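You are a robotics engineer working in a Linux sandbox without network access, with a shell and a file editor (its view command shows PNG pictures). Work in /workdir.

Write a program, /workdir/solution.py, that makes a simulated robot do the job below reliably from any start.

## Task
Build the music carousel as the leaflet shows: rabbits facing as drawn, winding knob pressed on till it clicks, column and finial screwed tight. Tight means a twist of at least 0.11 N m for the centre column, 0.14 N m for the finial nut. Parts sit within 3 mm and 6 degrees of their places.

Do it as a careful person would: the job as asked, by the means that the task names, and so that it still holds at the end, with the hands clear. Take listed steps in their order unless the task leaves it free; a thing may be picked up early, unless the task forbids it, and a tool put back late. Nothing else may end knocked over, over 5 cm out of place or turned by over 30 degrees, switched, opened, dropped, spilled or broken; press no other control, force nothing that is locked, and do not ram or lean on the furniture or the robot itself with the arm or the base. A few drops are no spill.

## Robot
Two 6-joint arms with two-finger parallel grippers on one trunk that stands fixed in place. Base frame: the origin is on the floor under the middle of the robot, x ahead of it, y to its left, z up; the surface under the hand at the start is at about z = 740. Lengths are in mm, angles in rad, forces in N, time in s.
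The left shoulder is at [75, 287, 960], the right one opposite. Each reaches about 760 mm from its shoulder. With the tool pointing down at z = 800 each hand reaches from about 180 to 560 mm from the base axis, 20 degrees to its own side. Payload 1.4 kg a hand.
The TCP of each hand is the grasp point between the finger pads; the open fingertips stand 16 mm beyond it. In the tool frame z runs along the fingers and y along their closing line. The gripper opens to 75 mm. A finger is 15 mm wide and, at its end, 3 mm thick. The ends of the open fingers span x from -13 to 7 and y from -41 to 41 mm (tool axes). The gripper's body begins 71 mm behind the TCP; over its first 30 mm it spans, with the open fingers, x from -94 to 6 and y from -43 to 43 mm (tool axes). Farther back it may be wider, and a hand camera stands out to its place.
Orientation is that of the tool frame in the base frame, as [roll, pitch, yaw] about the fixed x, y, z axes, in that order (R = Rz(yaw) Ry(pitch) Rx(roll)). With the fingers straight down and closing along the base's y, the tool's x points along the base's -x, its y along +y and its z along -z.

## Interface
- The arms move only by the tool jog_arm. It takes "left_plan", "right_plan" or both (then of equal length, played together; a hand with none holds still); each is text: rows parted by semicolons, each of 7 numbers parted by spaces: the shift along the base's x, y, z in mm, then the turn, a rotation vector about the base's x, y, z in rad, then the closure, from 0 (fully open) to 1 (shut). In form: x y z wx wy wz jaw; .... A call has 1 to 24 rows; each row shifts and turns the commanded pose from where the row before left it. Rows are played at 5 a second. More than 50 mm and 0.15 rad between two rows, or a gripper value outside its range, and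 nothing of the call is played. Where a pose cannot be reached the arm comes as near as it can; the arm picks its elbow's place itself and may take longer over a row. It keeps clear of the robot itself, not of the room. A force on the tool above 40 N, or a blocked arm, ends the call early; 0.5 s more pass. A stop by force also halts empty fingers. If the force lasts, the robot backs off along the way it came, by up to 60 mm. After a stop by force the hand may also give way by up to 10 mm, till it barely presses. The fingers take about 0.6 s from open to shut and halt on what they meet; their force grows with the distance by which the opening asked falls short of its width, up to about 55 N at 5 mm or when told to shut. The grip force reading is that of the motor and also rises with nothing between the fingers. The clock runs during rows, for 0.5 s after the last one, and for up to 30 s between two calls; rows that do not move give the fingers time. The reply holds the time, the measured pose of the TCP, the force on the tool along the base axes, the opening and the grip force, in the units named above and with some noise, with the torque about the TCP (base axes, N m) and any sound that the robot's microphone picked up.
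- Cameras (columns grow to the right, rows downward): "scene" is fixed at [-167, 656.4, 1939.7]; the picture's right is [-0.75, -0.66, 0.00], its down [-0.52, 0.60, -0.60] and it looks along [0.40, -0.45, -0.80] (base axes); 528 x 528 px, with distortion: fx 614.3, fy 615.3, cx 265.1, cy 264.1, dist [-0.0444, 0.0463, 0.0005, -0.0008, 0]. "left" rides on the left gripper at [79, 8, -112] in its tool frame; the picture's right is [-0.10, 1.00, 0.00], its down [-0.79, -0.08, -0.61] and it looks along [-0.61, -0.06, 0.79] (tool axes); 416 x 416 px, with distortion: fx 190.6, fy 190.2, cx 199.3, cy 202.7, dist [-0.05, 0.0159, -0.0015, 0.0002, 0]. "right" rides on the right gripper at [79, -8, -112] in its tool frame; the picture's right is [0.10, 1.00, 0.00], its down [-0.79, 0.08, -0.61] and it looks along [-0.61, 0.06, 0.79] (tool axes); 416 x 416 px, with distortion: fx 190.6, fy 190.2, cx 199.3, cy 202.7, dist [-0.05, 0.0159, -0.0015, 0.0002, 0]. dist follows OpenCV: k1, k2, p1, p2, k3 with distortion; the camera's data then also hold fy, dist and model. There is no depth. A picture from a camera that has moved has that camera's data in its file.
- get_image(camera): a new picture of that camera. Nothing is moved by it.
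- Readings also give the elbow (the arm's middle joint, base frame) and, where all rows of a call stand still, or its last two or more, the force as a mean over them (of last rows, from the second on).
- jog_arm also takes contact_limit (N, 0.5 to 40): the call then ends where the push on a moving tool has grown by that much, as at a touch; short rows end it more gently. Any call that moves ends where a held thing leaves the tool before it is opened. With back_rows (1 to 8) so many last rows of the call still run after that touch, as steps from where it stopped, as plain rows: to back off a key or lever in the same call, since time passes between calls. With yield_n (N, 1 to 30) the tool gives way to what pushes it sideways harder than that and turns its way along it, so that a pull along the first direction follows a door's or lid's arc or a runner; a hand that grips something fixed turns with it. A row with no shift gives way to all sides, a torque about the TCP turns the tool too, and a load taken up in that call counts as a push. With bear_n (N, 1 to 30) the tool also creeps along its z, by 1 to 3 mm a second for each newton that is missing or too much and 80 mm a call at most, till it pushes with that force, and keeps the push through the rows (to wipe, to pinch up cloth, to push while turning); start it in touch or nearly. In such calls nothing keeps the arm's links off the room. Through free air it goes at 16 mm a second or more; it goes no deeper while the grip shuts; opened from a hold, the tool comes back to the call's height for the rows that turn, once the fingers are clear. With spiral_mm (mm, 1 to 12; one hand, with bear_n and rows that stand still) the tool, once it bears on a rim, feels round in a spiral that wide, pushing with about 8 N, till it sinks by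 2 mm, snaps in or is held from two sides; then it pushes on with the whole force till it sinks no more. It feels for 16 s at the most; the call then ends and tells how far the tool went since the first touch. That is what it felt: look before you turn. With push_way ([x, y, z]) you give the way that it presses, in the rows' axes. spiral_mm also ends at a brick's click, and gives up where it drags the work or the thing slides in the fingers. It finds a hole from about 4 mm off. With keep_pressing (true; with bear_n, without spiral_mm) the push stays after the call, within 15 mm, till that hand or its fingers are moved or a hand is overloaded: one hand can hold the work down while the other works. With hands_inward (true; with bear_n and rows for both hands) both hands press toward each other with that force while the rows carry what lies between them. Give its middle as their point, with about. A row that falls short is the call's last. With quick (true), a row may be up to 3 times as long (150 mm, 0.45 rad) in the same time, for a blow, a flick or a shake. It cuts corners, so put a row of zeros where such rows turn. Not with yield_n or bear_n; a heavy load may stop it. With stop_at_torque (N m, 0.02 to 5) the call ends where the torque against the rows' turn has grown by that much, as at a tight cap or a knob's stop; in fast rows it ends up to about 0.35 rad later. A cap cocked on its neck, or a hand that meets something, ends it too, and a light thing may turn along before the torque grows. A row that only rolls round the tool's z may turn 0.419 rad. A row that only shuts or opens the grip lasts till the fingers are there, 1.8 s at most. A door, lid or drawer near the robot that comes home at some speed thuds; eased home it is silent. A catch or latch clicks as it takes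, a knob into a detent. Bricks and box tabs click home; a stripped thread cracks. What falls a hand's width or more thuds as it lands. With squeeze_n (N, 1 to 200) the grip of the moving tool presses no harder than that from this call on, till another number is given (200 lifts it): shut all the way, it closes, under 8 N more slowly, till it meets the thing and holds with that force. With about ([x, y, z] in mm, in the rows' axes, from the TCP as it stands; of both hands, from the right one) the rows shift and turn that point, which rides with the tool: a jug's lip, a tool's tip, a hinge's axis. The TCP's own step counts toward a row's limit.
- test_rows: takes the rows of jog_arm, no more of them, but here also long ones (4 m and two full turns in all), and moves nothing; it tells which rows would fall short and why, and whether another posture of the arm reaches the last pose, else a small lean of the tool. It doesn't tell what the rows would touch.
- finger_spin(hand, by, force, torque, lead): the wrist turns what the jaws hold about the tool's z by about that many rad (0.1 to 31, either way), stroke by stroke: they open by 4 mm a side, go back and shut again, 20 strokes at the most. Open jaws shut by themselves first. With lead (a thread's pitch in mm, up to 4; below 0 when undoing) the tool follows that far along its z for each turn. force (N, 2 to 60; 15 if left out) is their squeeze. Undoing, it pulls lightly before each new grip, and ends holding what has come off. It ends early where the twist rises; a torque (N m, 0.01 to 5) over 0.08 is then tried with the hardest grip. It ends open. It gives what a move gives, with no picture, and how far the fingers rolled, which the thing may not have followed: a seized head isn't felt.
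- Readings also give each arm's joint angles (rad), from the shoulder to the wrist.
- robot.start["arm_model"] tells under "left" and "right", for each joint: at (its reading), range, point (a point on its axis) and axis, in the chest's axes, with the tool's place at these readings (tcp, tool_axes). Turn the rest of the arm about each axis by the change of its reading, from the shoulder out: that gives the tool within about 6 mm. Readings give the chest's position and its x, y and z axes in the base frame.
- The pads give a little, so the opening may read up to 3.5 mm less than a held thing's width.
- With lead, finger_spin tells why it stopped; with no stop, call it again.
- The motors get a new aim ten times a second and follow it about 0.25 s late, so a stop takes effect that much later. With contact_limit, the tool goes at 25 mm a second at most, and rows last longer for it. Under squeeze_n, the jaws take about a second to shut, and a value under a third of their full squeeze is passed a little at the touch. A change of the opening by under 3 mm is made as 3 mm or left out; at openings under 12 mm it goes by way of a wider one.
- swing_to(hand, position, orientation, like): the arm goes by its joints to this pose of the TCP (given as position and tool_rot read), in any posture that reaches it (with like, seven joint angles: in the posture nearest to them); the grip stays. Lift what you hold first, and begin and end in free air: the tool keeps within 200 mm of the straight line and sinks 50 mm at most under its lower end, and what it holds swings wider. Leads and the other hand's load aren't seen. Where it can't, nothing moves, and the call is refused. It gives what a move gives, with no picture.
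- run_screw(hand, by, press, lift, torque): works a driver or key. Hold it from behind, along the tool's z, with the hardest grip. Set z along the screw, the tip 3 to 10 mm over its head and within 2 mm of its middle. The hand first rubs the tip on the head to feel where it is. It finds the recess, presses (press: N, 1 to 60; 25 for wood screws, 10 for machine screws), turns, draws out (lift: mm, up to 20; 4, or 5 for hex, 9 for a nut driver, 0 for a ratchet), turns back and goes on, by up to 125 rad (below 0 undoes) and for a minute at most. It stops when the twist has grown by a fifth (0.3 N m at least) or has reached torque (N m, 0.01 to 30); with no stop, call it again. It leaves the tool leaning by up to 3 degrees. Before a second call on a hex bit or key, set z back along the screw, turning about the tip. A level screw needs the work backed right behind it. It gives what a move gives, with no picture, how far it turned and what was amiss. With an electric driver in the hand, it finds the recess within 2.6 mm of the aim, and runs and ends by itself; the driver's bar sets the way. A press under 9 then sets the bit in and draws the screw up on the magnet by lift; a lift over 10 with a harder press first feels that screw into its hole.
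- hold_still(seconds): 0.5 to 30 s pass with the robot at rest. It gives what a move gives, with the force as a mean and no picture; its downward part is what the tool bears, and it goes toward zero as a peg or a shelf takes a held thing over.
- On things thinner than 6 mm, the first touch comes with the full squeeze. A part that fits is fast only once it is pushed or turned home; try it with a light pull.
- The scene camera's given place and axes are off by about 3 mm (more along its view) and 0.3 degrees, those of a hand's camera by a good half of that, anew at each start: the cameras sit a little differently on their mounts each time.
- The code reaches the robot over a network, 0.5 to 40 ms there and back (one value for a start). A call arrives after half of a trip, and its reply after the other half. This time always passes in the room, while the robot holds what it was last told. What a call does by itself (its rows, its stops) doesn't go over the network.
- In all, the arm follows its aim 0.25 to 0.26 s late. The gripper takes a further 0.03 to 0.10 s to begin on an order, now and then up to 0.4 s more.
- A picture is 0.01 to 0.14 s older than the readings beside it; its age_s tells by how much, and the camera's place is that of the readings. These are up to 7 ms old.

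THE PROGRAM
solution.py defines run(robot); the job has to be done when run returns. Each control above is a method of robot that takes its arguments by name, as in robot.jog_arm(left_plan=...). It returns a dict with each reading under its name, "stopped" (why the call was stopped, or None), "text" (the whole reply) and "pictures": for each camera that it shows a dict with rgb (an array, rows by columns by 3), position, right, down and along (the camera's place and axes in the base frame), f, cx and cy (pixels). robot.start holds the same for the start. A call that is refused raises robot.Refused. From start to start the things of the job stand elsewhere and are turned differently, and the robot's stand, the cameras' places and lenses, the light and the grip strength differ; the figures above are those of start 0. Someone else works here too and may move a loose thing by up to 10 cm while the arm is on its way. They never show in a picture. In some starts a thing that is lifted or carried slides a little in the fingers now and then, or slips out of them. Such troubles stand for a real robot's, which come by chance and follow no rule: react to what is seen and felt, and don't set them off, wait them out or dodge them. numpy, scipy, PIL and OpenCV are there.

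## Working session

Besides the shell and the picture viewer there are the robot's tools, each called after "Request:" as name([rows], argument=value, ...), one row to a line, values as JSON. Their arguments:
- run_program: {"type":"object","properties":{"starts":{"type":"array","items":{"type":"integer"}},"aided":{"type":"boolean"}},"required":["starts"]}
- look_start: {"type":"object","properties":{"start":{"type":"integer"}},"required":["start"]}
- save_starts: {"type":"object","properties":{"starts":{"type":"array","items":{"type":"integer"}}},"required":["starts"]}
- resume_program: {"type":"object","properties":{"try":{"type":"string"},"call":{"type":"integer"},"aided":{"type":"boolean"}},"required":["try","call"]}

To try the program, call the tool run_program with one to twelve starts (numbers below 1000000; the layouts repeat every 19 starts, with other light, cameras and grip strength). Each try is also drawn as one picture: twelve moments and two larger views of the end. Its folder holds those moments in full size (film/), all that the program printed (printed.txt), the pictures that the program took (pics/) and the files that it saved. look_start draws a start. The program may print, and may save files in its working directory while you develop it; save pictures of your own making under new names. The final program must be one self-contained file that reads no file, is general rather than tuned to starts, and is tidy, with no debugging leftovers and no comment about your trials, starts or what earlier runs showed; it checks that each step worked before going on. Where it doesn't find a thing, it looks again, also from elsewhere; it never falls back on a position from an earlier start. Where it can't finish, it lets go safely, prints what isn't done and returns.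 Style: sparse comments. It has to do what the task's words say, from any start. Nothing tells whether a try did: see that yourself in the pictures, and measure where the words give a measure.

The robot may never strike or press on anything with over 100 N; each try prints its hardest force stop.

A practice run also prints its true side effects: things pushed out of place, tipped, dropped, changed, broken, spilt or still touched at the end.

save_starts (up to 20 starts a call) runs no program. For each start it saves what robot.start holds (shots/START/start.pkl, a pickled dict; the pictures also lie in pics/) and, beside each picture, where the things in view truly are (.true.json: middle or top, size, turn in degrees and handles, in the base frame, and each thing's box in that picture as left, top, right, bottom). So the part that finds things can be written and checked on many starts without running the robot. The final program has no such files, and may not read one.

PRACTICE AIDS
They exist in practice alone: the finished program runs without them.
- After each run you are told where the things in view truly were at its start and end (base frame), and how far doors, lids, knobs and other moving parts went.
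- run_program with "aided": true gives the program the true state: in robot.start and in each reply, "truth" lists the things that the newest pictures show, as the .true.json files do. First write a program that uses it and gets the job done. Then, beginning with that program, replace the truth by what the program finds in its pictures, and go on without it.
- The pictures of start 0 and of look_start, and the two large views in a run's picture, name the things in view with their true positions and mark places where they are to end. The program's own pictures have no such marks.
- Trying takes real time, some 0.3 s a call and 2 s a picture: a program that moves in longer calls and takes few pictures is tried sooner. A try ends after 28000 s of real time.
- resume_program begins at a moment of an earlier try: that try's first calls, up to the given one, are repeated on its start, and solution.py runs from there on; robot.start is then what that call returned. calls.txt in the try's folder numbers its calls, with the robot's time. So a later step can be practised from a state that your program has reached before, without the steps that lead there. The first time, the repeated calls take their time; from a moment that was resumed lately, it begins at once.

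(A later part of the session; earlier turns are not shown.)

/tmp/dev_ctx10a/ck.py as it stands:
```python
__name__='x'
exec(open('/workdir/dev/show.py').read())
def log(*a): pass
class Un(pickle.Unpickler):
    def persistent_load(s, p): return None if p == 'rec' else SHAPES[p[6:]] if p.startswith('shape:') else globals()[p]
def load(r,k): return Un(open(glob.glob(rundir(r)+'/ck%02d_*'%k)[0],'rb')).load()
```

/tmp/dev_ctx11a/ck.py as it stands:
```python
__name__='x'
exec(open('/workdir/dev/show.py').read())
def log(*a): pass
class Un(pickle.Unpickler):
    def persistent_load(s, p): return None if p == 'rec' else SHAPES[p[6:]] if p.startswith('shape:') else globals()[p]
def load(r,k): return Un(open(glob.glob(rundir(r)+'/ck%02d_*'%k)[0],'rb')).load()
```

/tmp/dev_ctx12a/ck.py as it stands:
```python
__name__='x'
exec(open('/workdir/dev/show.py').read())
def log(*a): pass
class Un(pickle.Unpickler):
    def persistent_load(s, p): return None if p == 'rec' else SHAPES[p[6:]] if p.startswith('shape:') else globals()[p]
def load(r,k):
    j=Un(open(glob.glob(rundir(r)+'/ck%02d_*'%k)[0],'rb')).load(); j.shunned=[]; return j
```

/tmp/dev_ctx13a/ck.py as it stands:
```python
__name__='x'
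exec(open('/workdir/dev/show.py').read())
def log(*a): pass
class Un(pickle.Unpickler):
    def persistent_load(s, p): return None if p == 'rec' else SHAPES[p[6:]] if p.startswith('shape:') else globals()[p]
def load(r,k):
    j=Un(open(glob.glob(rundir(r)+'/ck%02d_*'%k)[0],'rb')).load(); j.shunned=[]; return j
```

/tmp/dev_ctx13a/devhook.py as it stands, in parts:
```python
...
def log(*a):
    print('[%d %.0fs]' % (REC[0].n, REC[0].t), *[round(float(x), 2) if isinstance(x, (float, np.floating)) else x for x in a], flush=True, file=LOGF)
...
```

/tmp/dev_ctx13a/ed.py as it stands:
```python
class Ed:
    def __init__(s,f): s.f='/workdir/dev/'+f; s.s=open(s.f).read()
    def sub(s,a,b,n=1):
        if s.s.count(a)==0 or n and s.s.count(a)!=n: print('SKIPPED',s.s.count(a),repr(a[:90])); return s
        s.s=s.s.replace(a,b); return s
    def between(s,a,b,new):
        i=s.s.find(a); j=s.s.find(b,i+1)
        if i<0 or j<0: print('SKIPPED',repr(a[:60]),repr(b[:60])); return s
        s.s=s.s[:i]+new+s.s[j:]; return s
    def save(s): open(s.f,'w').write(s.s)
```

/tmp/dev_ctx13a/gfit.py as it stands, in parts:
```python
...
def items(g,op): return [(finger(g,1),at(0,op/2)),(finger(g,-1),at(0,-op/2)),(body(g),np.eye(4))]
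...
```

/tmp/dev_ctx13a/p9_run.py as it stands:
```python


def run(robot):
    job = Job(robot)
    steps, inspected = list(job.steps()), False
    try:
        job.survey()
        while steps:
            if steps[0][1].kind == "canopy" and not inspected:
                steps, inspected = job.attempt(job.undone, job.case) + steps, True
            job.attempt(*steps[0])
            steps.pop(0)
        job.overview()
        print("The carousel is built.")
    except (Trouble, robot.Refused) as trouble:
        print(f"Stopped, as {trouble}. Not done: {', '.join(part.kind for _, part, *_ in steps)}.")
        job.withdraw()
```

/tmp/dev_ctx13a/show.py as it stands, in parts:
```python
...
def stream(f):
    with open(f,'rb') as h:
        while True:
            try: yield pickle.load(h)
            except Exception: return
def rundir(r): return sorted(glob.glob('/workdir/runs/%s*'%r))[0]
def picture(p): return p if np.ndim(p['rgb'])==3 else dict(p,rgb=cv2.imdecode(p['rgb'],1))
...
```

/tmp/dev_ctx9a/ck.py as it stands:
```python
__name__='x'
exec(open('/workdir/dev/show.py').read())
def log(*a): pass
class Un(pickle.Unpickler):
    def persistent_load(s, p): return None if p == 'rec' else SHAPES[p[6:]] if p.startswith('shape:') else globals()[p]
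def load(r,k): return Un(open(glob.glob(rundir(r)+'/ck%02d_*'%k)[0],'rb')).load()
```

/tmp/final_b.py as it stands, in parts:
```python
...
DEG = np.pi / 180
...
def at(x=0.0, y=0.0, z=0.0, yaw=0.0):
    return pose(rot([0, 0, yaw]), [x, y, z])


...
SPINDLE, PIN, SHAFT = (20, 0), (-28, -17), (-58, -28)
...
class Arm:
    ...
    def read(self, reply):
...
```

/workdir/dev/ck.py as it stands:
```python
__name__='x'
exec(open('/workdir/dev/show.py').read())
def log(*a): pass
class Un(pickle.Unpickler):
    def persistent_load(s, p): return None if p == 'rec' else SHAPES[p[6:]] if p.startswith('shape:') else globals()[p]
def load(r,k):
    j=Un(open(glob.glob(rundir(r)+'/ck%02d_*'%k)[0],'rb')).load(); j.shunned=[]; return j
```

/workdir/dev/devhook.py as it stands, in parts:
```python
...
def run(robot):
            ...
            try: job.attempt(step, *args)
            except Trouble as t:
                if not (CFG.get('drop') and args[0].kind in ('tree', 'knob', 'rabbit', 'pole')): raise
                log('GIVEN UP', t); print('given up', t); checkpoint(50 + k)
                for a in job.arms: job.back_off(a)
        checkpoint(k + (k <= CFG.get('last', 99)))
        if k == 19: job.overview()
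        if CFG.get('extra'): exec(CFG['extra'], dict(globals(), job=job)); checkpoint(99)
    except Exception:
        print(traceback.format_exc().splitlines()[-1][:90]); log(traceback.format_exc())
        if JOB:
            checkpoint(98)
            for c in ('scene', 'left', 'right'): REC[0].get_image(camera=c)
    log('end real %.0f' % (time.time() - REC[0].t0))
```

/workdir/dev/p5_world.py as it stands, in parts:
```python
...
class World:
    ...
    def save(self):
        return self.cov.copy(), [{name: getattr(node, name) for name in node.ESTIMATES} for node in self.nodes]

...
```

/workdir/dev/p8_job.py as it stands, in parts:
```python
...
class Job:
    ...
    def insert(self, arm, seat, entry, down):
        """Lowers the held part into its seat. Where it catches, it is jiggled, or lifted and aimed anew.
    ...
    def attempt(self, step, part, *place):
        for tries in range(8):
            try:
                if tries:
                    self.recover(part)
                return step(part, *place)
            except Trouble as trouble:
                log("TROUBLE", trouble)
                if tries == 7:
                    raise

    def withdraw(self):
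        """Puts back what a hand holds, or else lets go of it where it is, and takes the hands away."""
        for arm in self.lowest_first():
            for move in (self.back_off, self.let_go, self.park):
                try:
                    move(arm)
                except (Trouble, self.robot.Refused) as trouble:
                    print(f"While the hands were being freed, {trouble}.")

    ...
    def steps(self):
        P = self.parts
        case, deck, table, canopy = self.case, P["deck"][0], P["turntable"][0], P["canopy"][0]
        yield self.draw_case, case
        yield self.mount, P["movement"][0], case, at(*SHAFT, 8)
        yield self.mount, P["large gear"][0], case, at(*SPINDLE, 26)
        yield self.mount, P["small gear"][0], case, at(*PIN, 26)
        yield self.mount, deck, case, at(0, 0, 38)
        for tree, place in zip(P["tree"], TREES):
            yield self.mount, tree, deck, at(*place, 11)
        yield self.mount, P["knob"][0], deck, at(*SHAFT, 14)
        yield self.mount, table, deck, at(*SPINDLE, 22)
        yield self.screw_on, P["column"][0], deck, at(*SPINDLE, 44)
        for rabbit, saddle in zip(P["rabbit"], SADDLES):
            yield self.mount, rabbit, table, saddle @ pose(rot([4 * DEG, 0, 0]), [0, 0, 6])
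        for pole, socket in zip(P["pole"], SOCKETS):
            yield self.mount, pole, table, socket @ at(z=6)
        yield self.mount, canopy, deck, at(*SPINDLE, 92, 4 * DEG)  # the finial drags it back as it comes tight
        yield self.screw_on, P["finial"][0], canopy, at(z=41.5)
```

Request:
run_program(starts=[160,157,158,159,161,162,166,167,183,182,171,175])

```text
start 160: the program ran to its end; ended at 1315 s after 853 calls; force stops 0; side effects: none; picture: runs/038_start160/film.png
truly, at the start (base frame, mm): music box case middle [448.0, -321.0, 785.0], turned -74.0 degrees; clockwork movement middle [343.0, -99.0, 773.0], turned -89.0 degrees; small gear middle [346.0, -24.0, 752.0], turned -89.0 degrees; large gear middle [349.0, 62.0, 752.0], turned -89.0 degrees; carousel deck middle [504.0, 70.0, 756.0], turned -89.0 degrees; carousel turntable middle [533.0, -554.0, 754.0], turned -88.0 degrees; little tree middle [467.0, -91.0, 769.0], turned -89.0 degrees; little tree middle [537.0, -89.0, 769.0], turned -89.0 degrees; wooden rabbit middle [412.0, -528.0, 768.0], turned -88.0 degrees; brass pole middle [347.0, -530.0, 779.0], turned -88.0 degrees; wooden rabbit middle [414.0, -593.0, 768.0], turned -88.0 degrees; brass pole middle [349.0, -585.0, 779.0], turned -88.0 degrees; wooden rabbit middle [416.0, -658.0, 768.0], turned -88.0 degrees; brass pole middle [350.0, -640.0, 779.0], turned -88.0 degrees; wooden rabbit middle [418.0, -722.0, 768.0], turned -88.0 degrees; brass pole middle [352.0, -695.0, 779.0], turned -88.0 degrees
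truly, at the end (base frame, mm): music box case middle [448.0, -322.0, 785.0], turned -75.0 degrees; small gear middle [423.0, -299.0, 773.0], turned -74.0 degrees; large gear middle [453.0, -341.0, 773.0], turned -75.0 degrees; carousel deck middle [447.0, -322.0, 789.0], turned -75.0 degrees; carousel turntable middle [453.0, -341.0, 809.0], turned -75.0 degrees; little tree middle [445.0, -245.0, 813.0], turned -107.0 degrees; little tree middle [486.0, -257.0, 813.0], turned -105.0 degrees; striped canopy middle [453.0, -341.0, 887.0], turned -76.0 degrees; winding knob middle [405.0, -273.0, 801.0], turned 133.0 degrees; finial nut middle [453.0, -341.0, 918.0], turned -52.0 degrees; daisy t-shirt middle [532.0, 287.0, 784.0], its own corners (two of the hem, then the upper outer ends) [[540.0, 193.0, 743.0], [514.0, 297.0, 742.0], [661.0, 206.0, 752.0], [473.0, 218.0, 741.0]], the middle of its top edge [564.0, 397.0, 745.0], 12% lying open
redo pole

start 157: the program ran to its end; ended at 1206 s after 740 calls; force stops 0; side effects: none; picture: runs/038_start157/film.png
truly, at the start (base frame, mm): music box case middle [560.0, 14.0, 785.0], turned -103.0 degrees; clockwork movement middle [387.0, 236.0, 773.0], turned -93.0 degrees; small gear middle [397.0, 311.0, 752.0], turned -93.0 degrees; large gear middle [407.0, 395.0, 752.0], turned -93.0 degrees; carousel deck middle [562.0, 391.0, 756.0], turned -93.0 degrees; carousel turntable middle [582.0, -225.0, 754.0], turned -89.0 degrees; little tree middle [512.0, 233.0, 769.0], turned -93.0 degrees; little tree middle [582.0, 229.0, 769.0], turned -93.0 degrees; wooden rabbit middle [462.0, -196.0, 768.0], turned -89.0 degrees; brass pole middle [397.0, -197.0, 779.0], turned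 -89.0 degrees; wooden rabbit middle [463.0, -261.0, 768.0], turned -89.0 degrees; brass pole middle [397.0, -252.0, 779.0], turned -89.0 degrees; wooden rabbit middle [463.0, -326.0, 768.0], turned -89.0 degrees; brass pole middle [398.0, -307.0, 779.0], turned -89.0 degrees; wooden rabbit middle [464.0, -391.0, 768.0], turned -89.0 degrees; brass pole middle [399.0, -362.0, 779.0], turned -89.0 degrees
truly, at the end (base frame, mm): music box case middle [364.0, -7.0, 785.0], turned -96.0 degrees; carousel deck middle [364.0, -7.0, 789.0], turned -95.0 degrees; carousel turntable middle [362.0, -27.0, 809.0], turned -97.0 degrees; little tree middle [389.0, 65.0, 813.0], turned -126.0 degrees; little tree middle [423.0, 39.0, 813.0], turned -126.0 degrees; wooden rabbit middle [326.0, -23.0, 829.0], turned -97.0 degrees; brass pole middle [392.0, -66.0, 840.0], turned -86.0 degrees; wooden rabbit middle [357.0, -63.0, 829.0], turned -7.0 degrees; brass pole middle [400.0, 3.0, 840.0], turned -49.0 degrees; wooden rabbit middle [397.0, -32.0, 829.0], turned 83.0 degrees; brass pole middle [332.0, 11.0, 840.0], turned -19.0 degrees; wooden rabbit middle [366.0, 8.0, 829.0], turned 173.0 degrees; brass pole middle [324.0, -58.0, 840.0], turned 7.0 degrees; striped canopy middle [362.0, -27.0, 887.0], turned -90.0 degrees; winding knob middle [342.0, 54.0, 801.0], turned -156.0 degrees; centre column middle [362.0, -27.0, 867.0], turned -35.0 degrees

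start 158: the program ran to its end; ended at 1218 s after 743 calls; force stops 0; side effects: none; picture: runs/038_start158/film.png
truly, at the start (base frame, mm): music box case middle [560.0, 25.0, 785.0], turned -78.0 degrees; clockwork movement middle [392.0, 207.0, 773.0], turned -90.0 degrees; small gear middle [397.0, 282.0, 752.0], turned -90.0 degrees; large gear middle [403.0, 367.0, 752.0], turned -90.0 degrees; carousel deck middle [558.0, 371.0, 756.0], turned -90.0 degrees; carousel turntable middle [590.0, -230.0, 754.0], turned -90.0 degrees; little tree middle [517.0, 211.0, 769.0], turned -90.0 degrees; little tree middle [587.0, 211.0, 769.0], turned -90.0 degrees; wooden rabbit middle [470.0, -200.0, 768.0], turned -90.0 degrees; brass pole middle [405.0, -200.0, 779.0], turned -90.0 degrees; wooden rabbit middle [470.0, -265.0, 768.0], turned -90.0 degrees; brass pole middle [405.0, -255.0, 779.0], turned -90.0 degrees; wooden rabbit middle [470.0, -330.0, 768.0], turned -90.0 degrees; brass pole middle [405.0, -310.0, 779.0], turned -90.0 degrees; wooden rabbit middle [470.0, -395.0, 768.0], turned -90.0 degrees; brass pole middle [405.0, -365.0, 779.0], turned -90.0 degrees
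truly, at the end (base frame, mm): music box case middle [350.0, -3.0, 785.0], turned -74.0 degrees; carousel deck middle [350.0, -4.0, 789.0], turned -74.0 degrees; carousel turntable middle [356.0, -22.0, 809.0], turned -73.0 degrees; little tree middle [347.0, 72.0, 813.0], turned -134.0 degrees; little tree middle [388.0, 61.0, 813.0], turned -104.0 degrees; brass pole middle [333.0, -65.0, 840.0], turned -87.0 degrees; striped canopy middle [356.0, -22.0, 887.0], turned -69.0 degrees; winding knob middle [306.0, 45.0, 801.0], turned -165.0 degrees; centre column middle [355.0, -22.0, 867.0], turned -14.0 degrees; finial nut middle [355.0, -22.0, 918.0], turned -47.0 degrees; right carousel tray middle [515.0, -315.0, 748.0], turned -90.0 degrees

start 159: the program ran to its end; ended at 1272 s after 782 calls; force stops 0; side effects: none; picture: runs/038_start159/film.png
truly, at the start (base frame, mm): music box case middle [552.0, 13.0, 785.0], turned -80.0 degrees; clockwork movement middle [402.0, 236.0, 773.0], turned -92.0 degrees; small gear middle [409.0, 310.0, 752.0], turned -92.0 degrees; large gear middle [417.0, 395.0, 752.0], turned -92.0 degrees; carousel deck middle [573.0, 395.0, 756.0], turned -92.0 degrees; carousel turntable middle [587.0, -221.0, 754.0], turned -88.0 degrees; little tree middle [527.0, 236.0, 769.0], turned -92.0 degrees; little tree middle [597.0, 234.0, 769.0], turned -92.0 degrees; wooden rabbit middle [465.0, -196.0, 768.0], turned -88.0 degrees; brass pole middle [401.0, -199.0, 779.0], turned -88.0 degrees; wooden rabbit middle [468.0, -261.0, 768.0], turned -88.0 degrees; brass pole middle [403.0, -254.0, 779.0], turned -88.0 degrees; wooden rabbit middle [471.0, -326.0, 768.0], turned -88.0 degrees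; brass pole middle [405.0, -309.0, 779.0], turned -88.0 degrees; wooden rabbit middle [473.0, -391.0, 768.0], turned -88.0 degrees; brass pole middle [407.0, -364.0, 779.0], turned -88.0 degrees
truly, at the end (base frame, mm): music box case middle [360.0, 1.0, 785.0], turned -75.0 degrees; carousel deck middle [360.0, 1.0, 789.0], turned -75.0 degrees; carousel turntable middle [365.0, -19.0, 809.0], turned -74.0 degrees; little tree middle [359.0, 77.0, 813.0], turned -135.0 degrees; little tree middle [400.0, 65.0, 813.0], turned -135.0 degrees; wooden rabbit middle [331.0, -29.0, 829.0], turned -74.0 degrees; brass pole middle [408.0, -42.0, 840.0], turned -56.0 degrees; wooden rabbit middle [375.0, -53.0, 829.0], turned 16.0 degrees; brass pole middle [389.0, 24.0, 840.0], turned -62.0 degrees; wooden rabbit middle [400.0, -9.0, 829.0], turned 106.0 degrees; brass pole middle [322.0, 5.0, 840.0], turned -30.0 degrees; wooden rabbit middle [356.0, 16.0, 829.0], turned -164.0 degrees; brass pole middle [342.0, -62.0, 840.0], turned -88.0 degrees; striped canopy middle [365.0, -19.0, 887.0], turned -75.0 degrees; winding knob middle [318.0, 50.0, 801.0], turned -166.0 degrees; centre column middle [365.0, -19.0, 867.0], turned -15.0 degrees

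start 161: the program ran to its end; ended at 226 s after 146 calls; force stops 0; side effects: mc deck is still touched; picture: runs/038_start161/film.png
truly, at the start (base frame, mm): music box case middle [538.0, 32.0, 785.0], turned -86.0 degrees; clockwork movement middle [397.0, 209.0, 773.0], turned -91.0 degrees; small gear middle [403.0, 284.0, 752.0], turned -91.0 degrees; large gear middle [410.0, 369.0, 752.0], turned -91.0 degrees; carousel deck middle [565.0, 371.0, 756.0], turned -91.0 degrees; carousel turntable middle [592.0, -220.0, 754.0], turned -89.0 degrees; little tree middle [522.0, 212.0, 769.0], turned -91.0 degrees; little tree middle [592.0, 211.0, 769.0], turned -91.0 degrees; wooden rabbit middle [471.0, -192.0, 768.0], turned -89.0 degrees; brass pole middle [406.0, -193.0, 779.0], turned -89.0 degrees; wooden rabbit middle [472.0, -257.0, 768.0], turned -89.0 degrees; brass pole middle [407.0, -248.0, 779.0], turned -89.0 degrees; wooden rabbit middle [473.0, -322.0, 768.0], turned -89.0 degrees; brass pole middle [408.0, -303.0, 779.0], turned -89.0 degrees; wooden rabbit middle [474.0, -387.0, 768.0], turned -89.0 degrees; brass pole middle [408.0, -358.0, 779.0], turned -89.0 degrees
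truly, at the end (base frame, mm): music box case middle [352.0, 2.0, 785.0], turned -78.0 degrees; carousel deck middle [352.0, 2.0, 842.0], turned -78.0 degrees; carousel turntable middle [592.0, -220.0, 754.0], turned -89.0 degrees; little tree middle [522.0, 212.0, 769.0], turned -91.0 degrees; little tree middle [592.0, 211.0, 769.0], turned -91.0 degrees; wooden rabbit middle [471.0, -192.0, 768.0], turned -89.0 degrees; brass pole middle [406.0, -193.0, 779.0], turned -89.0 degrees; wooden rabbit middle [472.0, -257.0, 768.0], turned -89.0 degrees; brass pole middle [407.0, -248.0, 779.0], turned -89.0 degrees; wooden rabbit middle [473.0, -322.0, 768.0], turned -89.0 degrees; brass pole middle [408.0, -303.0, 779.0], turned -89.0 degrees; wooden rabbit middle [474.0, -387.0, 768.0], turned -89.0 degrees; brass pole middle [408.0, -358.0, 779.0], turned -89.0 degrees; striped canopy middle [593.0, -365.0, 762.0], turned -89.0 degrees; winding knob middle [407.0, 449.0, 754.0], turned -91.0 degrees; centre column middle [409.0, -430.0, 793.0], turned -89.0 degrees
numpy.linalg.LinAlgError: SVD did not converge

start 162: the program ran to its end; ended at 1260 s after 782 calls; force stops 0; side effects: none; picture: runs/038_start162/film.png
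truly, at the start (base frame, mm): music box case middle [525.0, 5.0, 785.0], turned -90.0 degrees; clockwork movement middle [353.0, 224.0, 773.0], turned -104.0 degrees; small gear middle [375.0, 295.0, 752.0], turned -104.0 degrees; large gear middle [400.0, 377.0, 752.0], turned -104.0 degrees; carousel deck middle [552.0, 345.0, 756.0], turned -104.0 degrees; carousel turntable middle [582.0, -222.0, 754.0], turned -90.0 degrees; little tree middle [475.0, 199.0, 769.0], turned -104.0 degrees; little tree middle [543.0, 182.0, 769.0], turned -104.0 degrees; wooden rabbit middle [462.0, -191.0, 768.0], turned -90.0 degrees; brass pole middle [397.0, -191.0, 779.0], turned -90.0 degrees; wooden rabbit middle [462.0, -256.0, 768.0], turned -90.0 degrees; brass pole middle [397.0, -246.0, 779.0], turned -90.0 degrees; wooden rabbit middle [461.0, -321.0, 768.0], turned -90.0 degrees; brass pole middle [396.0, -301.0, 779.0], turned -90.0 degrees; wooden rabbit middle [461.0, -386.0, 768.0], turned -90.0 degrees; brass pole middle [396.0, -356.0, 779.0], turned -90.0 degrees
truly, at the end (base frame, mm): music box case middle [347.0, -15.0, 785.0], turned -84.0 degrees; carousel deck middle [347.0, -16.0, 789.0], turned -84.0 degrees; carousel turntable middle [349.0, -35.0, 809.0], turned -86.0 degrees; little tree middle [358.0, 60.0, 813.0], turned -141.0 degrees; little tree middle [397.0, 41.0, 813.0], turned -115.0 degrees; wooden rabbit middle [313.0, -37.0, 829.0], turned -85.0 degrees; brass pole middle [381.0, 2.0, 840.0], turned -31.0 degrees; brass pole middle [312.0, -3.0, 840.0], turned -43.0 degrees; wooden rabbit middle [346.0, 1.0, 829.0], turned -176.0 degrees; brass pole middle [317.0, -72.0, 840.0], turned -101.0 degrees; striped canopy middle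 [350.0, -35.0, 887.0], turned -83.0 degrees; winding knob middle [314.0, 39.0, 801.0], turned -174.0 degrees; centre column middle [349.0, -35.0, 867.0], turned -24.0 degrees; finial nut middle [349.0, -35.0, 918.0], turned -86.0 degrees; right carousel tray middle [506.0, -307.0, 748.0], turned -91.0 degrees

start 166: the program ran to its end; ended at 1452 s after 883 calls; force stops 0; side effects: none; picture: runs/038_start166/film.png
truly, at the start (base frame, mm): music box case middle [556.0, 27.0, 785.0], turned -86.0 degrees; clockwork movement middle [394.0, 218.0, 773.0], turned -85.0 degrees; small gear middle [392.0, 293.0, 752.0], turned -85.0 degrees; large gear middle [390.0, 378.0, 752.0], turned -85.0 degrees; carousel deck middle [544.0, 397.0, 756.0], turned -85.0 degrees; carousel turntable middle [584.0, -223.0, 754.0], turned -91.0 degrees; little tree middle [518.0, 234.0, 769.0], turned -85.0 degrees; little tree middle [588.0, 240.0, 769.0], turned -85.0 degrees; wooden rabbit middle [465.0, -191.0, 768.0], turned -91.0 degrees; brass pole middle [400.0, -191.0, 779.0], turned -91.0 degrees; wooden rabbit middle [464.0, -256.0, 768.0], turned -91.0 degrees; brass pole middle [399.0, -246.0, 779.0], turned -91.0 degrees; wooden rabbit middle [463.0, -321.0, 768.0], turned -91.0 degrees; brass pole middle [398.0, -301.0, 779.0], turned -91.0 degrees; wooden rabbit middle [462.0, -386.0, 768.0], turned -91.0 degrees; brass pole middle [398.0, -356.0, 779.0], turned -91.0 degrees
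truly, at the end (base frame, mm): music box case middle [358.0, -8.0, 785.0], turned -79.0 degrees; carousel deck middle [358.0, -8.0, 789.0], turned -79.0 degrees; carousel turntable middle [361.0, -27.0, 809.0], turned -79.0 degrees; little tree middle [361.0, 68.0, 813.0], turned -110.0 degrees; little tree middle [402.0, 53.0, 813.0], turned -110.0 degrees; wooden rabbit middle [326.0, -34.0, 829.0], turned -79.0 degrees; brass pole middle [389.0, 13.0, 840.0], turned -68.0 degrees; brass pole middle [321.0, 0.0, 840.0], turned -36.0 degrees; wooden rabbit middle [355.0, 8.0, 829.0], turned -169.0 degrees; striped canopy middle [362.0, -28.0, 887.0], turned -80.0 degrees; winding knob middle [319.0, 44.0, 801.0], turned -173.0 degrees; centre column middle [362.0, -28.0, 867.0], turned -19.0 degrees; finial nut middle [362.0, -28.0, 918.0], turned -108.0 degrees; right carousel tray middle [508.0, -307.0, 748.0], turned -91.0 degrees

start 167: the program ran to its end; ended at 1242 s after 769 calls; force stops 0; side effects: none; picture: runs/038_start167/film.png
truly, at the start (base frame, mm): music box case middle [528.0, 46.0, 785.0], turned -96.0 degrees; clockwork movement middle [384.0, 240.0, 773.0], turned -93.0 degrees; small gear middle [393.0, 315.0, 752.0], turned -93.0 degrees; large gear middle [403.0, 400.0, 752.0], turned -93.0 degrees; carousel deck middle [558.0, 396.0, 756.0], turned -93.0 degrees; carousel turntable middle [590.0, -230.0, 754.0], turned -90.0 degrees; little tree middle [509.0, 238.0, 769.0], turned -93.0 degrees; little tree middle [579.0, 234.0, 769.0], turned -93.0 degrees; wooden rabbit middle [470.0, -200.0, 768.0], turned -90.0 degrees; brass pole middle [405.0, -200.0, 779.0], turned -90.0 degrees; wooden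 rabbit middle [470.0, -265.0, 768.0], turned -90.0 degrees; brass pole middle [405.0, -255.0, 779.0], turned -90.0 degrees; wooden rabbit middle [470.0, -330.0, 768.0], turned -90.0 degrees; brass pole middle [405.0, -310.0, 779.0], turned -90.0 degrees; wooden rabbit middle [470.0, -395.0, 768.0], turned -90.0 degrees; brass pole middle [405.0, -365.0, 779.0], turned -90.0 degrees
truly, at the end (base frame, mm): music box case middle [346.0, -23.0, 785.0], turned -95.0 degrees; carousel deck middle [346.0, -23.0, 789.0], turned -95.0 degrees; carousel turntable middle [344.0, -43.0, 809.0], turned -93.0 degrees; little tree middle [370.0, 49.0, 813.0], turned -125.0 degrees; little tree middle [405.0, 24.0, 813.0], turned -125.0 degrees; brass pole middle [381.0, -10.0, 840.0], turned -19.0 degrees; wooden rabbit middle [380.0, -46.0, 829.0], turned 87.0 degrees; brass pole middle [311.0, -7.0, 840.0], turned -49.0 degrees; wooden rabbit middle [346.0, -7.0, 829.0], turned 177.0 degrees; brass pole middle [308.0, -76.0, 840.0], turned -48.0 degrees; striped canopy middle [345.0, -43.0, 887.0], turned -91.0 degrees; winding knob middle [324.0, 37.0, 801.0], turned -156.0 degrees; centre column middle [345.0, -43.0, 867.0], turned -36.0 degrees; finial nut middle [345.0, -43.0, 918.0], turned -72.0 degrees; right carousel tray middle [515.0, -315.0, 748.0], turned -90.0 degrees

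start 183: the program ran to its end; ended at 1256 s after 805 calls; force stops 0; side effects: none; picture: runs/038_start183/film.png
truly, at the start (base frame, mm): music box case middle [466.0, -312.0, 785.0], turned -110.0 degrees; clockwork movement middle [338.0, -95.0, 773.0], turned -90.0 degrees; small gear middle [343.0, -20.0, 752.0], turned -90.0 degrees; large gear middle [348.0, 65.0, 752.0], turned -90.0 degrees; carousel deck middle [503.0, 70.0, 756.0], turned -90.0 degrees; carousel turntable middle [545.0, -570.0, 754.0], turned -90.0 degrees; little tree middle [463.0, -90.0, 769.0], turned -90.0 degrees; little tree middle [533.0, -90.0, 769.0], turned -90.0 degrees; wooden rabbit middle [425.0, -540.0, 768.0], turned -90.0 degrees; brass pole middle [360.0, -540.0, 779.0], turned -90.0 degrees; wooden rabbit middle [425.0, -605.0, 768.0], turned -90.0 degrees; brass pole middle [360.0, -595.0, 779.0], turned -90.0 degrees; wooden rabbit middle [425.0, -670.0, 768.0], turned -90.0 degrees; brass pole middle [360.0, -650.0, 779.0], turned -90.0 degrees; wooden rabbit middle [425.0, -735.0, 768.0], turned -90.0 degrees; brass pole middle [360.0, -705.0, 779.0], turned -90.0 degrees
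truly, at the end (base frame, mm): music box case middle [449.0, -317.0, 785.0], turned -112.0 degrees; clockwork movement middle [445.0, -252.0, 776.0], turned -112.0 degrees; small gear middle [444.0, -284.0, 773.0], turned -113.0 degrees; large gear middle [442.0, -335.0, 773.0], turned -110.0 degrees; carousel deck middle [449.0, -317.0, 789.0], turned -112.0 degrees; carousel turntable middle [442.0, -335.0, 809.0], turned -113.0 degrees; little tree middle [494.0, -255.0, 813.0], turned -113.0 degrees; little tree middle [520.0, -289.0, 813.0], turned -112.0 degrees; wooden rabbit middle [409.0, -320.0, 829.0], turned -113.0 degrees; brass pole middle [460.0, -380.0, 840.0], turned -64.0 degrees; wooden rabbit middle [427.0, -368.0, 829.0], turned -23.0 degrees; brass pole middle [487.0, -317.0, 840.0], turned -68.0 degrees; wooden rabbit middle [475.0, -350.0, 829.0], turned 67.0 degrees; brass pole middle [424.0, -289.0, 840.0], turned -38.0 degrees; wooden rabbit middle [456.0, -302.0, 829.0], turned 157.0 degrees; brass pole middle [396.0, -353.0, 840.0], turned -38.0 degrees

start 182: the program ran to its end; ended at 1220 s after 769 calls; force stops 0; side effects: none; picture: runs/038_start182/film.png
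truly, at the start (base frame, mm): music box case middle [529.0, 20.0, 785.0], turned -87.0 degrees; clockwork movement middle [377.0, 226.0, 773.0], turned -99.0 degrees; small gear middle [394.0, 300.0, 752.0], turned -99.0 degrees; large gear middle [411.0, 383.0, 752.0], turned -99.0 degrees; carousel deck middle [565.0, 364.0, 756.0], turned -99.0 degrees; carousel turntable middle [589.0, -236.0, 754.0], turned -93.0 degrees; little tree middle [502.0, 212.0, 769.0], turned -99.0 degrees; little tree middle [571.0, 202.0, 769.0], turned -99.0 degrees; wooden rabbit middle [471.0, -199.0, 768.0], turned -93.0 degrees; brass pole middle [406.0, -196.0, 779.0], turned -93.0 degrees; wooden rabbit middle [467.0, -264.0, 768.0], turned -93.0 degrees; brass pole middle [403.0, -251.0, 779.0], turned -93.0 degrees; wooden rabbit middle [464.0, -329.0, 768.0], turned -93.0 degrees; brass pole middle [400.0, -306.0, 779.0], turned -93.0 degrees; wooden rabbit middle [461.0, -394.0, 768.0], turned -93.0 degrees; brass pole middle [397.0, -361.0, 779.0], turned -93.0 degrees
truly, at the end (base frame, mm): music box case middle [341.0, -14.0, 785.0], turned -81.0 degrees; carousel deck middle [341.0, -14.0, 789.0], turned -81.0 degrees; carousel turntable middle [343.0, -34.0, 809.0], turned -80.0 degrees; little tree middle [347.0, 62.0, 813.0], turned -112.0 degrees; little tree middle [387.0, 45.0, 813.0], turned -141.0 degrees; wooden rabbit middle [308.0, -40.0, 829.0], turned -80.0 degrees; wooden rabbit middle [349.0, -69.0, 829.0], turned 10.0 degrees; brass pole middle [315.0, -74.0, 840.0], turned -93.0 degrees; striped canopy middle [344.0, -33.0, 887.0], turned -78.0 degrees; winding knob middle [304.0, 39.0, 801.0], turned -171.0 degrees; centre column middle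 [344.0, -33.0, 867.0], turned -21.0 degrees; finial nut middle [344.0, -33.0, 918.0], turned -90.0 degrees; right carousel tray middle [509.0, -317.0, 748.0], turned -93.0 degrees

start 171: the program ran to its end; ended at 1257 s after 767 calls; force stops 0; side effects: none; picture: runs/038_start171/film.png
truly, at the start (base frame, mm): music box case middle [549.0, 12.0, 785.0], turned -64.0 degrees; clockwork movement middle [373.0, 220.0, 773.0], turned -82.0 degrees; small gear middle [368.0, 295.0, 752.0], turned -82.0 degrees; large gear middle [361.0, 380.0, 752.0], turned -82.0 degrees; carousel deck middle [514.0, 406.0, 756.0], turned -82.0 degrees; carousel turntable middle [595.0, -226.0, 754.0], turned -91.0 degrees; little tree middle [496.0, 242.0, 769.0], turned -82.0 degrees; little tree middle [565.0, 251.0, 769.0], turned -82.0 degrees; wooden rabbit middle [476.0, -194.0, 768.0], turned -91.0 degrees; brass pole middle [411.0, -193.0, 779.0], turned -91.0 degrees; wooden rabbit middle [475.0, -259.0, 768.0], turned -91.0 degrees; brass pole middle [410.0, -248.0, 779.0], turned -91.0 degrees; wooden rabbit middle [474.0, -324.0, 768.0], turned -91.0 degrees; brass pole middle [409.0, -303.0, 779.0], turned -91.0 degrees; wooden rabbit middle [473.0, -389.0, 768.0], turned -91.0 degrees; brass pole middle [409.0, -358.0, 779.0], turned -91.0 degrees
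truly, at the end (base frame, mm): music box case middle [354.0, -8.0, 785.0], turned -60.0 degrees; carousel deck middle [354.0, -8.0, 789.0], turned -60.0 degrees; carousel turntable middle [364.0, -25.0, 809.0], turned -62.0 degrees; little tree middle [333.0, 65.0, 813.0], turned -120.0 degrees; little tree middle [376.0, 64.0, 813.0], turned -120.0 degrees; wooden rabbit middle [332.0, -42.0, 829.0], turned -62.0 degrees; wooden rabbit middle [380.0, -57.0, 829.0], turned 28.0 degrees; brass pole middle [350.0, -72.0, 840.0], turned -76.0 degrees; striped canopy middle [365.0, -25.0, 887.0], turned -65.0 degrees; winding knob middle [301.0, 29.0, 801.0], turned -149.0 degrees; centre column middle [364.0, -25.0, 867.0], turned -30.0 degrees; finial nut middle [364.0, -25.0, 918.0], turned -37.0 degrees; right carousel tray middle [519.0, -310.0, 748.0], turned -91.0 degrees

start 175: the program ran to its end; ended at 1575 s after 989 calls; force stops 0; side effects: none; picture: runs/038_start175/film.png
truly, at the start (base frame, mm): music box case middle [552.0, 11.0, 785.0], turned -93.0 degrees; clockwork movement middle [384.0, 208.0, 773.0], turned -97.0 degrees; small gear middle [397.0, 281.0, 752.0], turned -97.0 degrees; large gear middle [413.0, 365.0, 752.0], turned -97.0 degrees; carousel deck middle [567.0, 352.0, 756.0], turned -97.0 degrees; carousel turntable middle [587.0, -229.0, 754.0], turned -88.0 degrees; little tree middle [508.0, 198.0, 769.0], turned -97.0 degrees; little tree middle [578.0, 189.0, 769.0], turned -97.0 degrees; wooden rabbit middle [466.0, -204.0, 768.0], turned -88.0 degrees; brass pole middle [401.0, -207.0, 779.0], turned -88.0 degrees; wooden rabbit middle [468.0, -269.0, 768.0], turned -88.0 degrees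; brass pole middle [403.0, -262.0, 779.0], turned -88.0 degrees; wooden rabbit middle [471.0, -334.0, 768.0], turned -88.0 degrees; brass pole middle [405.0, -317.0, 779.0], turned -88.0 degrees; wooden rabbit middle [474.0, -399.0, 768.0], turned -88.0 degrees; brass pole middle [408.0, -372.0, 779.0], turned -88.0 degrees
truly, at the end (base frame, mm): music box case middle [350.0, -2.0, 785.0], turned -85.0 degrees; carousel deck middle [349.0, -2.0, 789.0], turned -85.0 degrees; carousel turntable middle [351.0, -22.0, 809.0], turned -86.0 degrees; little tree middle [361.0, 73.0, 813.0], turned -116.0 degrees; little tree middle [400.0, 54.0, 813.0], turned -124.0 degrees; brass pole middle [384.0, 15.0, 840.0], turned -39.0 degrees; brass pole middle [315.0, 10.0, 840.0], turned -43.0 degrees; wooden rabbit middle [350.0, 14.0, 829.0], turned -176.0 degrees; brass pole middle [319.0, -59.0, 840.0], turned -75.0 degrees; striped canopy middle [351.0, -22.0, 887.0], turned -76.0 degrees; winding knob middle [318.0, 54.0, 801.0], turned -141.0 degrees; centre column middle [351.0, -22.0, 867.0], turned -22.0 degrees; finial nut middle [351.0, -22.0, 918.0], turned -31.0 degrees; right carousel tray middle [515.0, -317.0, 748.0], turned -88.0 degrees
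```

```bash
cd /workdir; tail -42 runs/038_start161/log.txt | cut -c1-220; for s in 160 157 158 159 162 166 167 183 182 171 175; do echo $s; grep -h "TROUBLE\|REDO\|SLID" runs/038_start$s/log.txt | cut -c1-120; done; grep -A22 "==== step 18" runs/038_start160/log.txt | cut -c1-260
```

```text
[133 213s]   settle [0.91 0.19 1.46]
[134 213s] align [-0.24 -0.58  1.28]
[136 215s] grip 25.2 25.7 [-0.12 -0.17 -0.66 -0.03  0.16  0.13] 0.81
[138 217s] held 0.86 414.66 [-0.05 -0.09 -0.6   0.08  0.37  0.1 ] 25.2
[140 222s] held 0.86 420.6 [-0.15 -0.08 -0.52  0.08  0.28  0.07] 25.2
[141 225s]   settle [-0.23 -1.18 -2.09]
[142 226s]   settle [-0.21 -0.07  0.46]
[143 226s] Traceback (most recent call last):
  File "solution.py", line 2105, in run
    try: job.attempt(step, *args)
         ~~~~~~~~~~~^^^^^^^^^^^^^
  File "solution.py", line 1957, in attempt
    return step(part, *place)
  File "solution.py", line 1709, in mount
    self.insert(way.arm, way.seat, entry, down)
    ~~~~~~~~~~~^^^^^^^^^^^^^^^^^^^^^^^^^^^^^^^^
  File "solution.py", line 1626, in insert
    self.align(arm, lambda: goal(level + 4, *aim), point, 0.9)
    ~~~~~~~~~~^^^^^^^^^^^^^^^^^^^^^^^^^^^^^^^^^^^^^^^^^^^^^^^^
  File "solution.py", line 1355, in align
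    self.look(arm)
    ~~~~~~~~~^^^^^
  File "solution.py", line 1365, in look
    view = arm.look(ignored=ignored)
  File "solution.py", line 1079, in look
    self.world.observe(view, self.camera, [t for t in self.world.things if t is not ignored], self.gripper)
    ~~~~~~~~~~~~~~~~~~^^^^^^^^^^^^^^^^^^^^^^^^^^^^^^^^^^^^^^^^^^^^^^^^^^^^^^^^^^^^^^^^^^^^^^^^^^^^^^^^^^^^^
  File "solution.py", line 2067, in _obs
    r = _observe(self, view, camera, wanted, screens)
  File "solution.py", line 673, in observe
    moved = self.search(view, e, J)
  File "solution.py", line 649, in search
    _, sizes, ways = np.linalg.svd(A / np.sqrt(len(chosen)), full_matrices=False)
                     ~~~~~~~~~~~~~^^^^^^^^^^^^^^^^^^^^^^^^^^^^^^^^^^^^^^^^^^^^^^^
    u, s, vh = gufunc(a, signature=signature)
               ~~~~~~^^^^^^^^^^^^^^^^^^^^^^^^
    raise LinAlgError("SVD did not converge")
numpy.linalg.LinAlgError: SVD did not converge

[146 226s] end real 343
160
[176 244s] SLID knob 6.0
[237 326s] SLID column 1.5
[611 929s] REDO pole
[652 986s] SLID canopy 7.0
157
[348 552s] SLID rabbit 3.5
[429 693s] SLID rabbit 3.5
158
159
162
[137 215s] SLID tree 3.0
166
[234 352s] TROUBLE the turntable has slipped out
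[273 456s] TROUBLE the turntable is turned
[526 907s] SLID rabbit 1.5
167
[12 29s] TROUBLE the case isn't where it was
183
182
171
[549 883s] TROUBLE the canopy isn't where it was
175
[40 70s] TROUBLE the movement has slipped out
[233 355s] SLID knob 2.0
[293 447s] SLID column 4.5
[449 691s] SLID rabbit 5.0
[507 785s] SLID rabbit 4.5
[647 989s] TROUBLE the pole has slipped out
[663 1025s] TROUBLE the right arm was stopped: out of reach
[697 1082s] SLID pole 6.5
[778 1204s] TROUBLE the canopy has slipped out
[831 1295s] SLID finial 1.5
[604 914s] ==== step 18 mount canopy real 1681
[607 921s] inspect [('t', 23, 0.93, True), ('t', 22, 0.9, True), ('r', 66, 0.54, True), ('r', 86, 0.73, True), ('r', 39, 0.66, True), ('r', 59, 0.54, True), ('p', 30, 0.96, True), ('p', 37, 0.82, True), ('p', 40, 0.33, True)]
[609 925s] inspect [('t', 9, 0.75, True), ('t', 13, 0.7, True), ('r', 88, 0.58, True), ('r', 36, 0.49, True), ('r', 30, 0.19, True), ('r', 60, 0.43, True), ('p', 39, 0.95, True), ('p', 43, 0.23, True), ('p', 6, 0.52, True), ('p', 28, 0.11, False)]
[611 929s] inspect [('t', 10, 1.0, True), ('t', 19, 0.92, True), ('r', 81, 0.54, True), ('r', 40, 0.58, True), ('r', 55, 0.46, True), ('r', 84, 0.52, True), ('p', 35, 0.71, True), ('p', 43, 0.3, True), ('p', 20, 0.94, True), ('p', 25, 0.04, False)]
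[611 929s] REDO pole
[611 929s] way pole 1.0 right [ 7.9 -0.2  0.8  1.2  1.1 -0.  -0.1] [ 7.1 -0.2  0.8  1.2  1.1 -0.  -0.1]
[613 935s] seen pole 0.8 46.75 0.83
[614 937s]   settle [ 0.07  1.71 -1.22]
[615 939s]   settle [-0.22 -0.96 -0.82]
[616 939s] align [ 0.07 -1.7  -0.88]
[617 941s]   settle [ 0.83 -0.76  3.27]
[618 942s]   settle [-0.58  0.42 -0.65]
[619 942s] align [-0.16  0.61 -0.53]
[621 944s] grip 6.4 7.2 [ 0.04  0.01  1.23 -0.13  0.33  0.26] 0.8
[623 946s] held 0.91 49.15 [-0.76  0.1   1.22 -0.06 -0.31  0.01] 6.8
[625 949s] held 0.9 49.2 [-1.05  0.15  1.29 -0.08 -0.63  0.  ] 6.8
[626 951s]   settle [ 0.2   0.98 -1.6 ]
[627 952s]   settle [ 1.04 -0.58  1.28]
[628 953s]   settle [-0.27 -0.51  0.65]
[629 953s] align [-0.27 -0.27  0.82]
[630 956s] entered [ 2.37 -0.07  0.06] level 10.4
[632 957s] down [3.1  0.14 0.46] 0.88 (array([-2.15,  1.79, -0.93]), 0.72)
[636 962s] placed pole [-0.35  0.08 -1.43  0.24  0.42 -0.  ] 0.88 41.5 0.85
```

```bash
cd /workdir && cat > dev/replay.py <<'E'
# replay helper: run the job from a checkpoint against the recorded replies
exec(open('/workdir/dev/ck.py').read())
class Fake:
    Refused=RuntimeError
    def __init__(s,d,n): s.calls=iter([c for c in stream(d+'/calls.pkl') if c[0]>n]); s.n=n
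    def __getattr__(s,name):
        def call(**kw):
            c=next(s.calls); s.n=c[0]; assert c[1]==name,(c[0],c[1],name)
            r=dict(c[3])
            if r.get('pictures'): r['pictures']={k:picture(p) for k,p in r['pictures'].items()}
            return r
        return call
def resume(r,k):
    j=load(r,k); d=rundir(r); n=int(glob.glob(d+'/ck%02d_*'%k)[0][:-4].split('_')[-1]); j.robot=Fake(d,n)
    for a in j.arms: a.robot=j.robot
    step,*args=list(j.steps())[k]
    return j,step,args
E
cat > /tmp/r1.py <<'E'
exec(open('/workdir/dev/replay.py').read())
svd=np.linalg.svd
def spy(A,*a,**k):
    if A.shape[0]>10: print(j.robot.n,A.shape,np.isfinite(A).all(),np.abs(A).max(),np.linalg.matrix_rank(A.T@A,hermitian=True))
    return svd(A,*a,**k)
np.linalg.svd=spy
j,step,args=resume('038_start161',4)
try: step(*args)
except BaseException as e: print(repr(e),j.robot.n)
E
python /tmp/r1.py | tail -6; grep -n "linalg\.\(svd\|lstsq\|inv\|eigh\|solve\|pinv\)" dev/p[0-9]_*.py
```

```text
134 (520, 246) True 0.08871070648141514 42
136 (520, 246) True 0.19321406810535216 42
138 (520, 246) True 0.17790569921204516 42
140 (520, 246) True 0.12653447333887163 102
143 (520, 246) True 0.038313090711369395 104
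AssertionError((144, 'get_image', 'jog_arm')) 144
dev/p3_view.py:22:        u, _, vt = np.linalg.svd(np.array([picture[k] for k in ("right", "down", "along")], float).T)
dev/p5_world.py:100:        values, vectors = np.linalg.eigh(self.cov)
dev/p5_world.py:105:        _, sizes, ways = np.linalg.svd(A / np.sqrt(len(chosen)), full_matrices=False)
dev/p5_world.py:143:                gain = P @ np.linalg.inv(np.eye(len(active)) + H @ P[active])
dev/p7_arm.py:150:            q += np.r_[1, -np.linalg.lstsq(J[:, 1:], J[:, 0], rcond=None)[0]] * (first - q[0])
```

```bash
cd /workdir && python - <<'E'
import sys
sys.path.insert(0,'dev')
from ed import Ed
e=Ed('p5_world.py')
e.sub("""        _, sizes, ways = np.linalg.svd(A / np.sqrt(len(chosen)), full_matrices=False)
        count = min(8, (sizes > 0.8).sum())
        if count == 0 or sizes[0] < 1.5:
            return np.zeros(len(root))
        sizes, ways = sizes[:count], ways[:count]
""","""        powers, ways = np.linalg.eigh(A.T @ A / len(chosen))
        if powers[-1] < 1.5 ** 2:
            return np.zeros(len(root))
        count = min(8, (powers > 0.8 ** 2).sum())
        sizes, ways = np.sqrt(powers[::-1][:count]), ways.T[::-1][:count]
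""")
e.save()
e=Ed('p8_job.py')
e.sub("at(*SPINDLE, 92, 4 * DEG)","at(*SPINDLE, 92, 3 * DEG)")
e.sub("""            except Trouble as trouble:
                log("TROUBLE", trouble)
                if tries == 7:""","""            except Exception:
                log("TROUBLE", sys.exc_info()[1], "" if sys.exc_info()[0] is Trouble else traceback.format_exc())
                if tries == 7:""")
e.sub("""                except (Trouble, self.robot.Refused) as trouble:
                    print(f"While the hands were being freed, {trouble}.")""","""                except Exception as trouble:
                    print(f"While the hands were being freed: {trouble}.")""")
e.save()
e=Ed('p9_run.py')
e.sub("""    except (Trouble, robot.Refused) as trouble:
        print(f"Stopped, as {trouble}. Not done: {', '.join(part.kind for _, part, *_ in steps)}.")""","""    except Exception as trouble:
        print(f"Stopped: {trouble}. Not done: {', '.join(part.kind for _, part, *_ in steps) or 'parking'}.")""")
e.save()
E
sed -i 's/np.linalg.svd=spy//' /tmp/r1.py; python /tmp/r1.py | tail -2; sed -n '/TROUBLE the pole has slipped/,/==== step/p' runs/038_start175/log.txt | grep -v settle | cut -c1-200 | head -40
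```

```text
AssertionError((144, 'get_image', 'jog_arm')) 144
[647 989s] TROUBLE the pole has slipped out
[651 995s] check case 450.36 295.56
[651 995s] check base tray 387.46 382.7
[651 995s] check top tray 598.04 553.69
[653 998s] guesses [(array([ 337., -451.,  744.]), 90), (array([ 337., -451.,  744.]), 90), (array([ 336., -451.,  744.]), 90)]
[659 1010s]   guess [ 341. -454.  741.] 93 63 403.42 552.1 [1.65 1.7  1.64] [0.66 0.82 0.86]
[659 1010s]   guess [ 340. -454.  742.] 90 -113 428.65 531.38 [1.61 1.56 1.64] [0.63 0.57 0.66]
[659 1010s]   guess [ 340. -454.  742.] 90 -109 424.84 529.15 [1.63 1.55 1.63] [0.64 0.57 0.66]
[659 1010s]   guess [ 312. -442.  758.] 2 -114 -27.64 -82.8 [-0.38  1.34 -0.5 ] [0.15 0.56 0.1 ]
[659 1010s]   guess [ 312. -442.  758.] 3 -84 -23.22 -77.31 [-0.38  1.36 -0.49] [0.14 0.56 0.11]
[659 1010s]   guess [ 322. -460.  766.] 29 -12 -117.67 -158.14 [ 1.67 -0.65 -0.7 ] [0.83 0.04 0.03]
[659 1010s] sighted pole (array([ 341.07, -453.78,  740.61]), np.float64(93.37403134791253))
[659 1010s] way pole 9.56 right [25.  -0.5  0.3  2.5 -0.2 -0.  -0.1] [-61.6  -0.7   0.9   1.9   0.7  -1.    1.2]
[661 1022s] seen pole 0.75 56.72 0.99
[663 1025s] >> jog_arm None ["right hand out of reach, approached as far as the arm can: row 1 (row 1: the arm would meet the robot's body; short by 4.0 mm and 0.0 rad)"]
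[663 1025s] TROUBLE the right arm was stopped: out of reach
[666 1031s] check case 447.46 296.81
[666 1031s] check base tray 387.46 383.7
[666 1031s] check top tray 598.04 552.56
[668 1034s] guesses [(array([ 341., -453.,  748.]), 82), (array([ 326., -447.,  773.]), 23), (array([ 326., -447.,  773.]), 23)]
[674 1045s]   guess [ 340. -454.  743.] 89 74 438.44 551.33 [1.64 1.69 1.48] [0.65 0.74 0.52]
[674 1045s]   guess [ 340. -454.  743.] 89 -115 437.73 548.84 [1.62 1.69 1.49] [0.63 0.75 0.53]
[674 1045s]   guess [ 340. -454.  743.] 92 57 440.27 571.56 [1.7  1.7  1.51] [0.71 0.74 0.56]
[674 1045s]   guess [ 314. -442.  756.] 4 70 -0.87 -44.18 [-0.38  1.69 -0.48] [0.08 0.75 0.08]
[674 1045s]   guess [ 314. -442.  756.] 3 100 -8.21 -37.38 [-0.38  1.68 -0.46] [0.11 0.75 0.13]
[674 1045s]   guess [ 320. -461.  771.] 31 -31 -140.94 -197.14 [ 1.69 -0.63 -0.75] [0.72 0.09 0.05]
[674 1045s] sighted pole (array([ 340.26, -453.53,  743.49]), np.float64(91.78705741740681))
[674 1045s] way pole 9.89 right [25.  -0.5  0.3  2.6 -0.2 -0.  -0.1] [-63.2  -0.7   0.8   2.    0.5  -1.1   1.4]
[676 1057s] seen pole 0.85 61.27 0.96
[681 1062s] align [ 0.5  -2.34 -0.33]
[685 1066s] align [ 0.91 -2.42 -0.57]
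[689 1069s] align [ 1.25 -2.93 -0.84]
[691 1070s] grip 6.6 7.2 [ 2.32 -0.58  1.19  0.02  0.75  0.05] 0.59
[694 1073s] held 0.95 19.61 [ 2.24 -0.33  0.97  0.03  0.47  0.36] 6.6
[697 1082s] SLID pole 6.5
[697 1082s] held 0.73 15.18 [-3.09 -0.49  4.98  0.14  1.14  0.43] 6.6
[701 1086s] align [-1.31  0.19  0.96]
[705 1089s] align [-1.05 -0.38 -0.18]
[709 1093s] align [-1.36  0.89 -0.55]
[710 1096s] entered [ 1.49 -1.37  6.29] level 13
```

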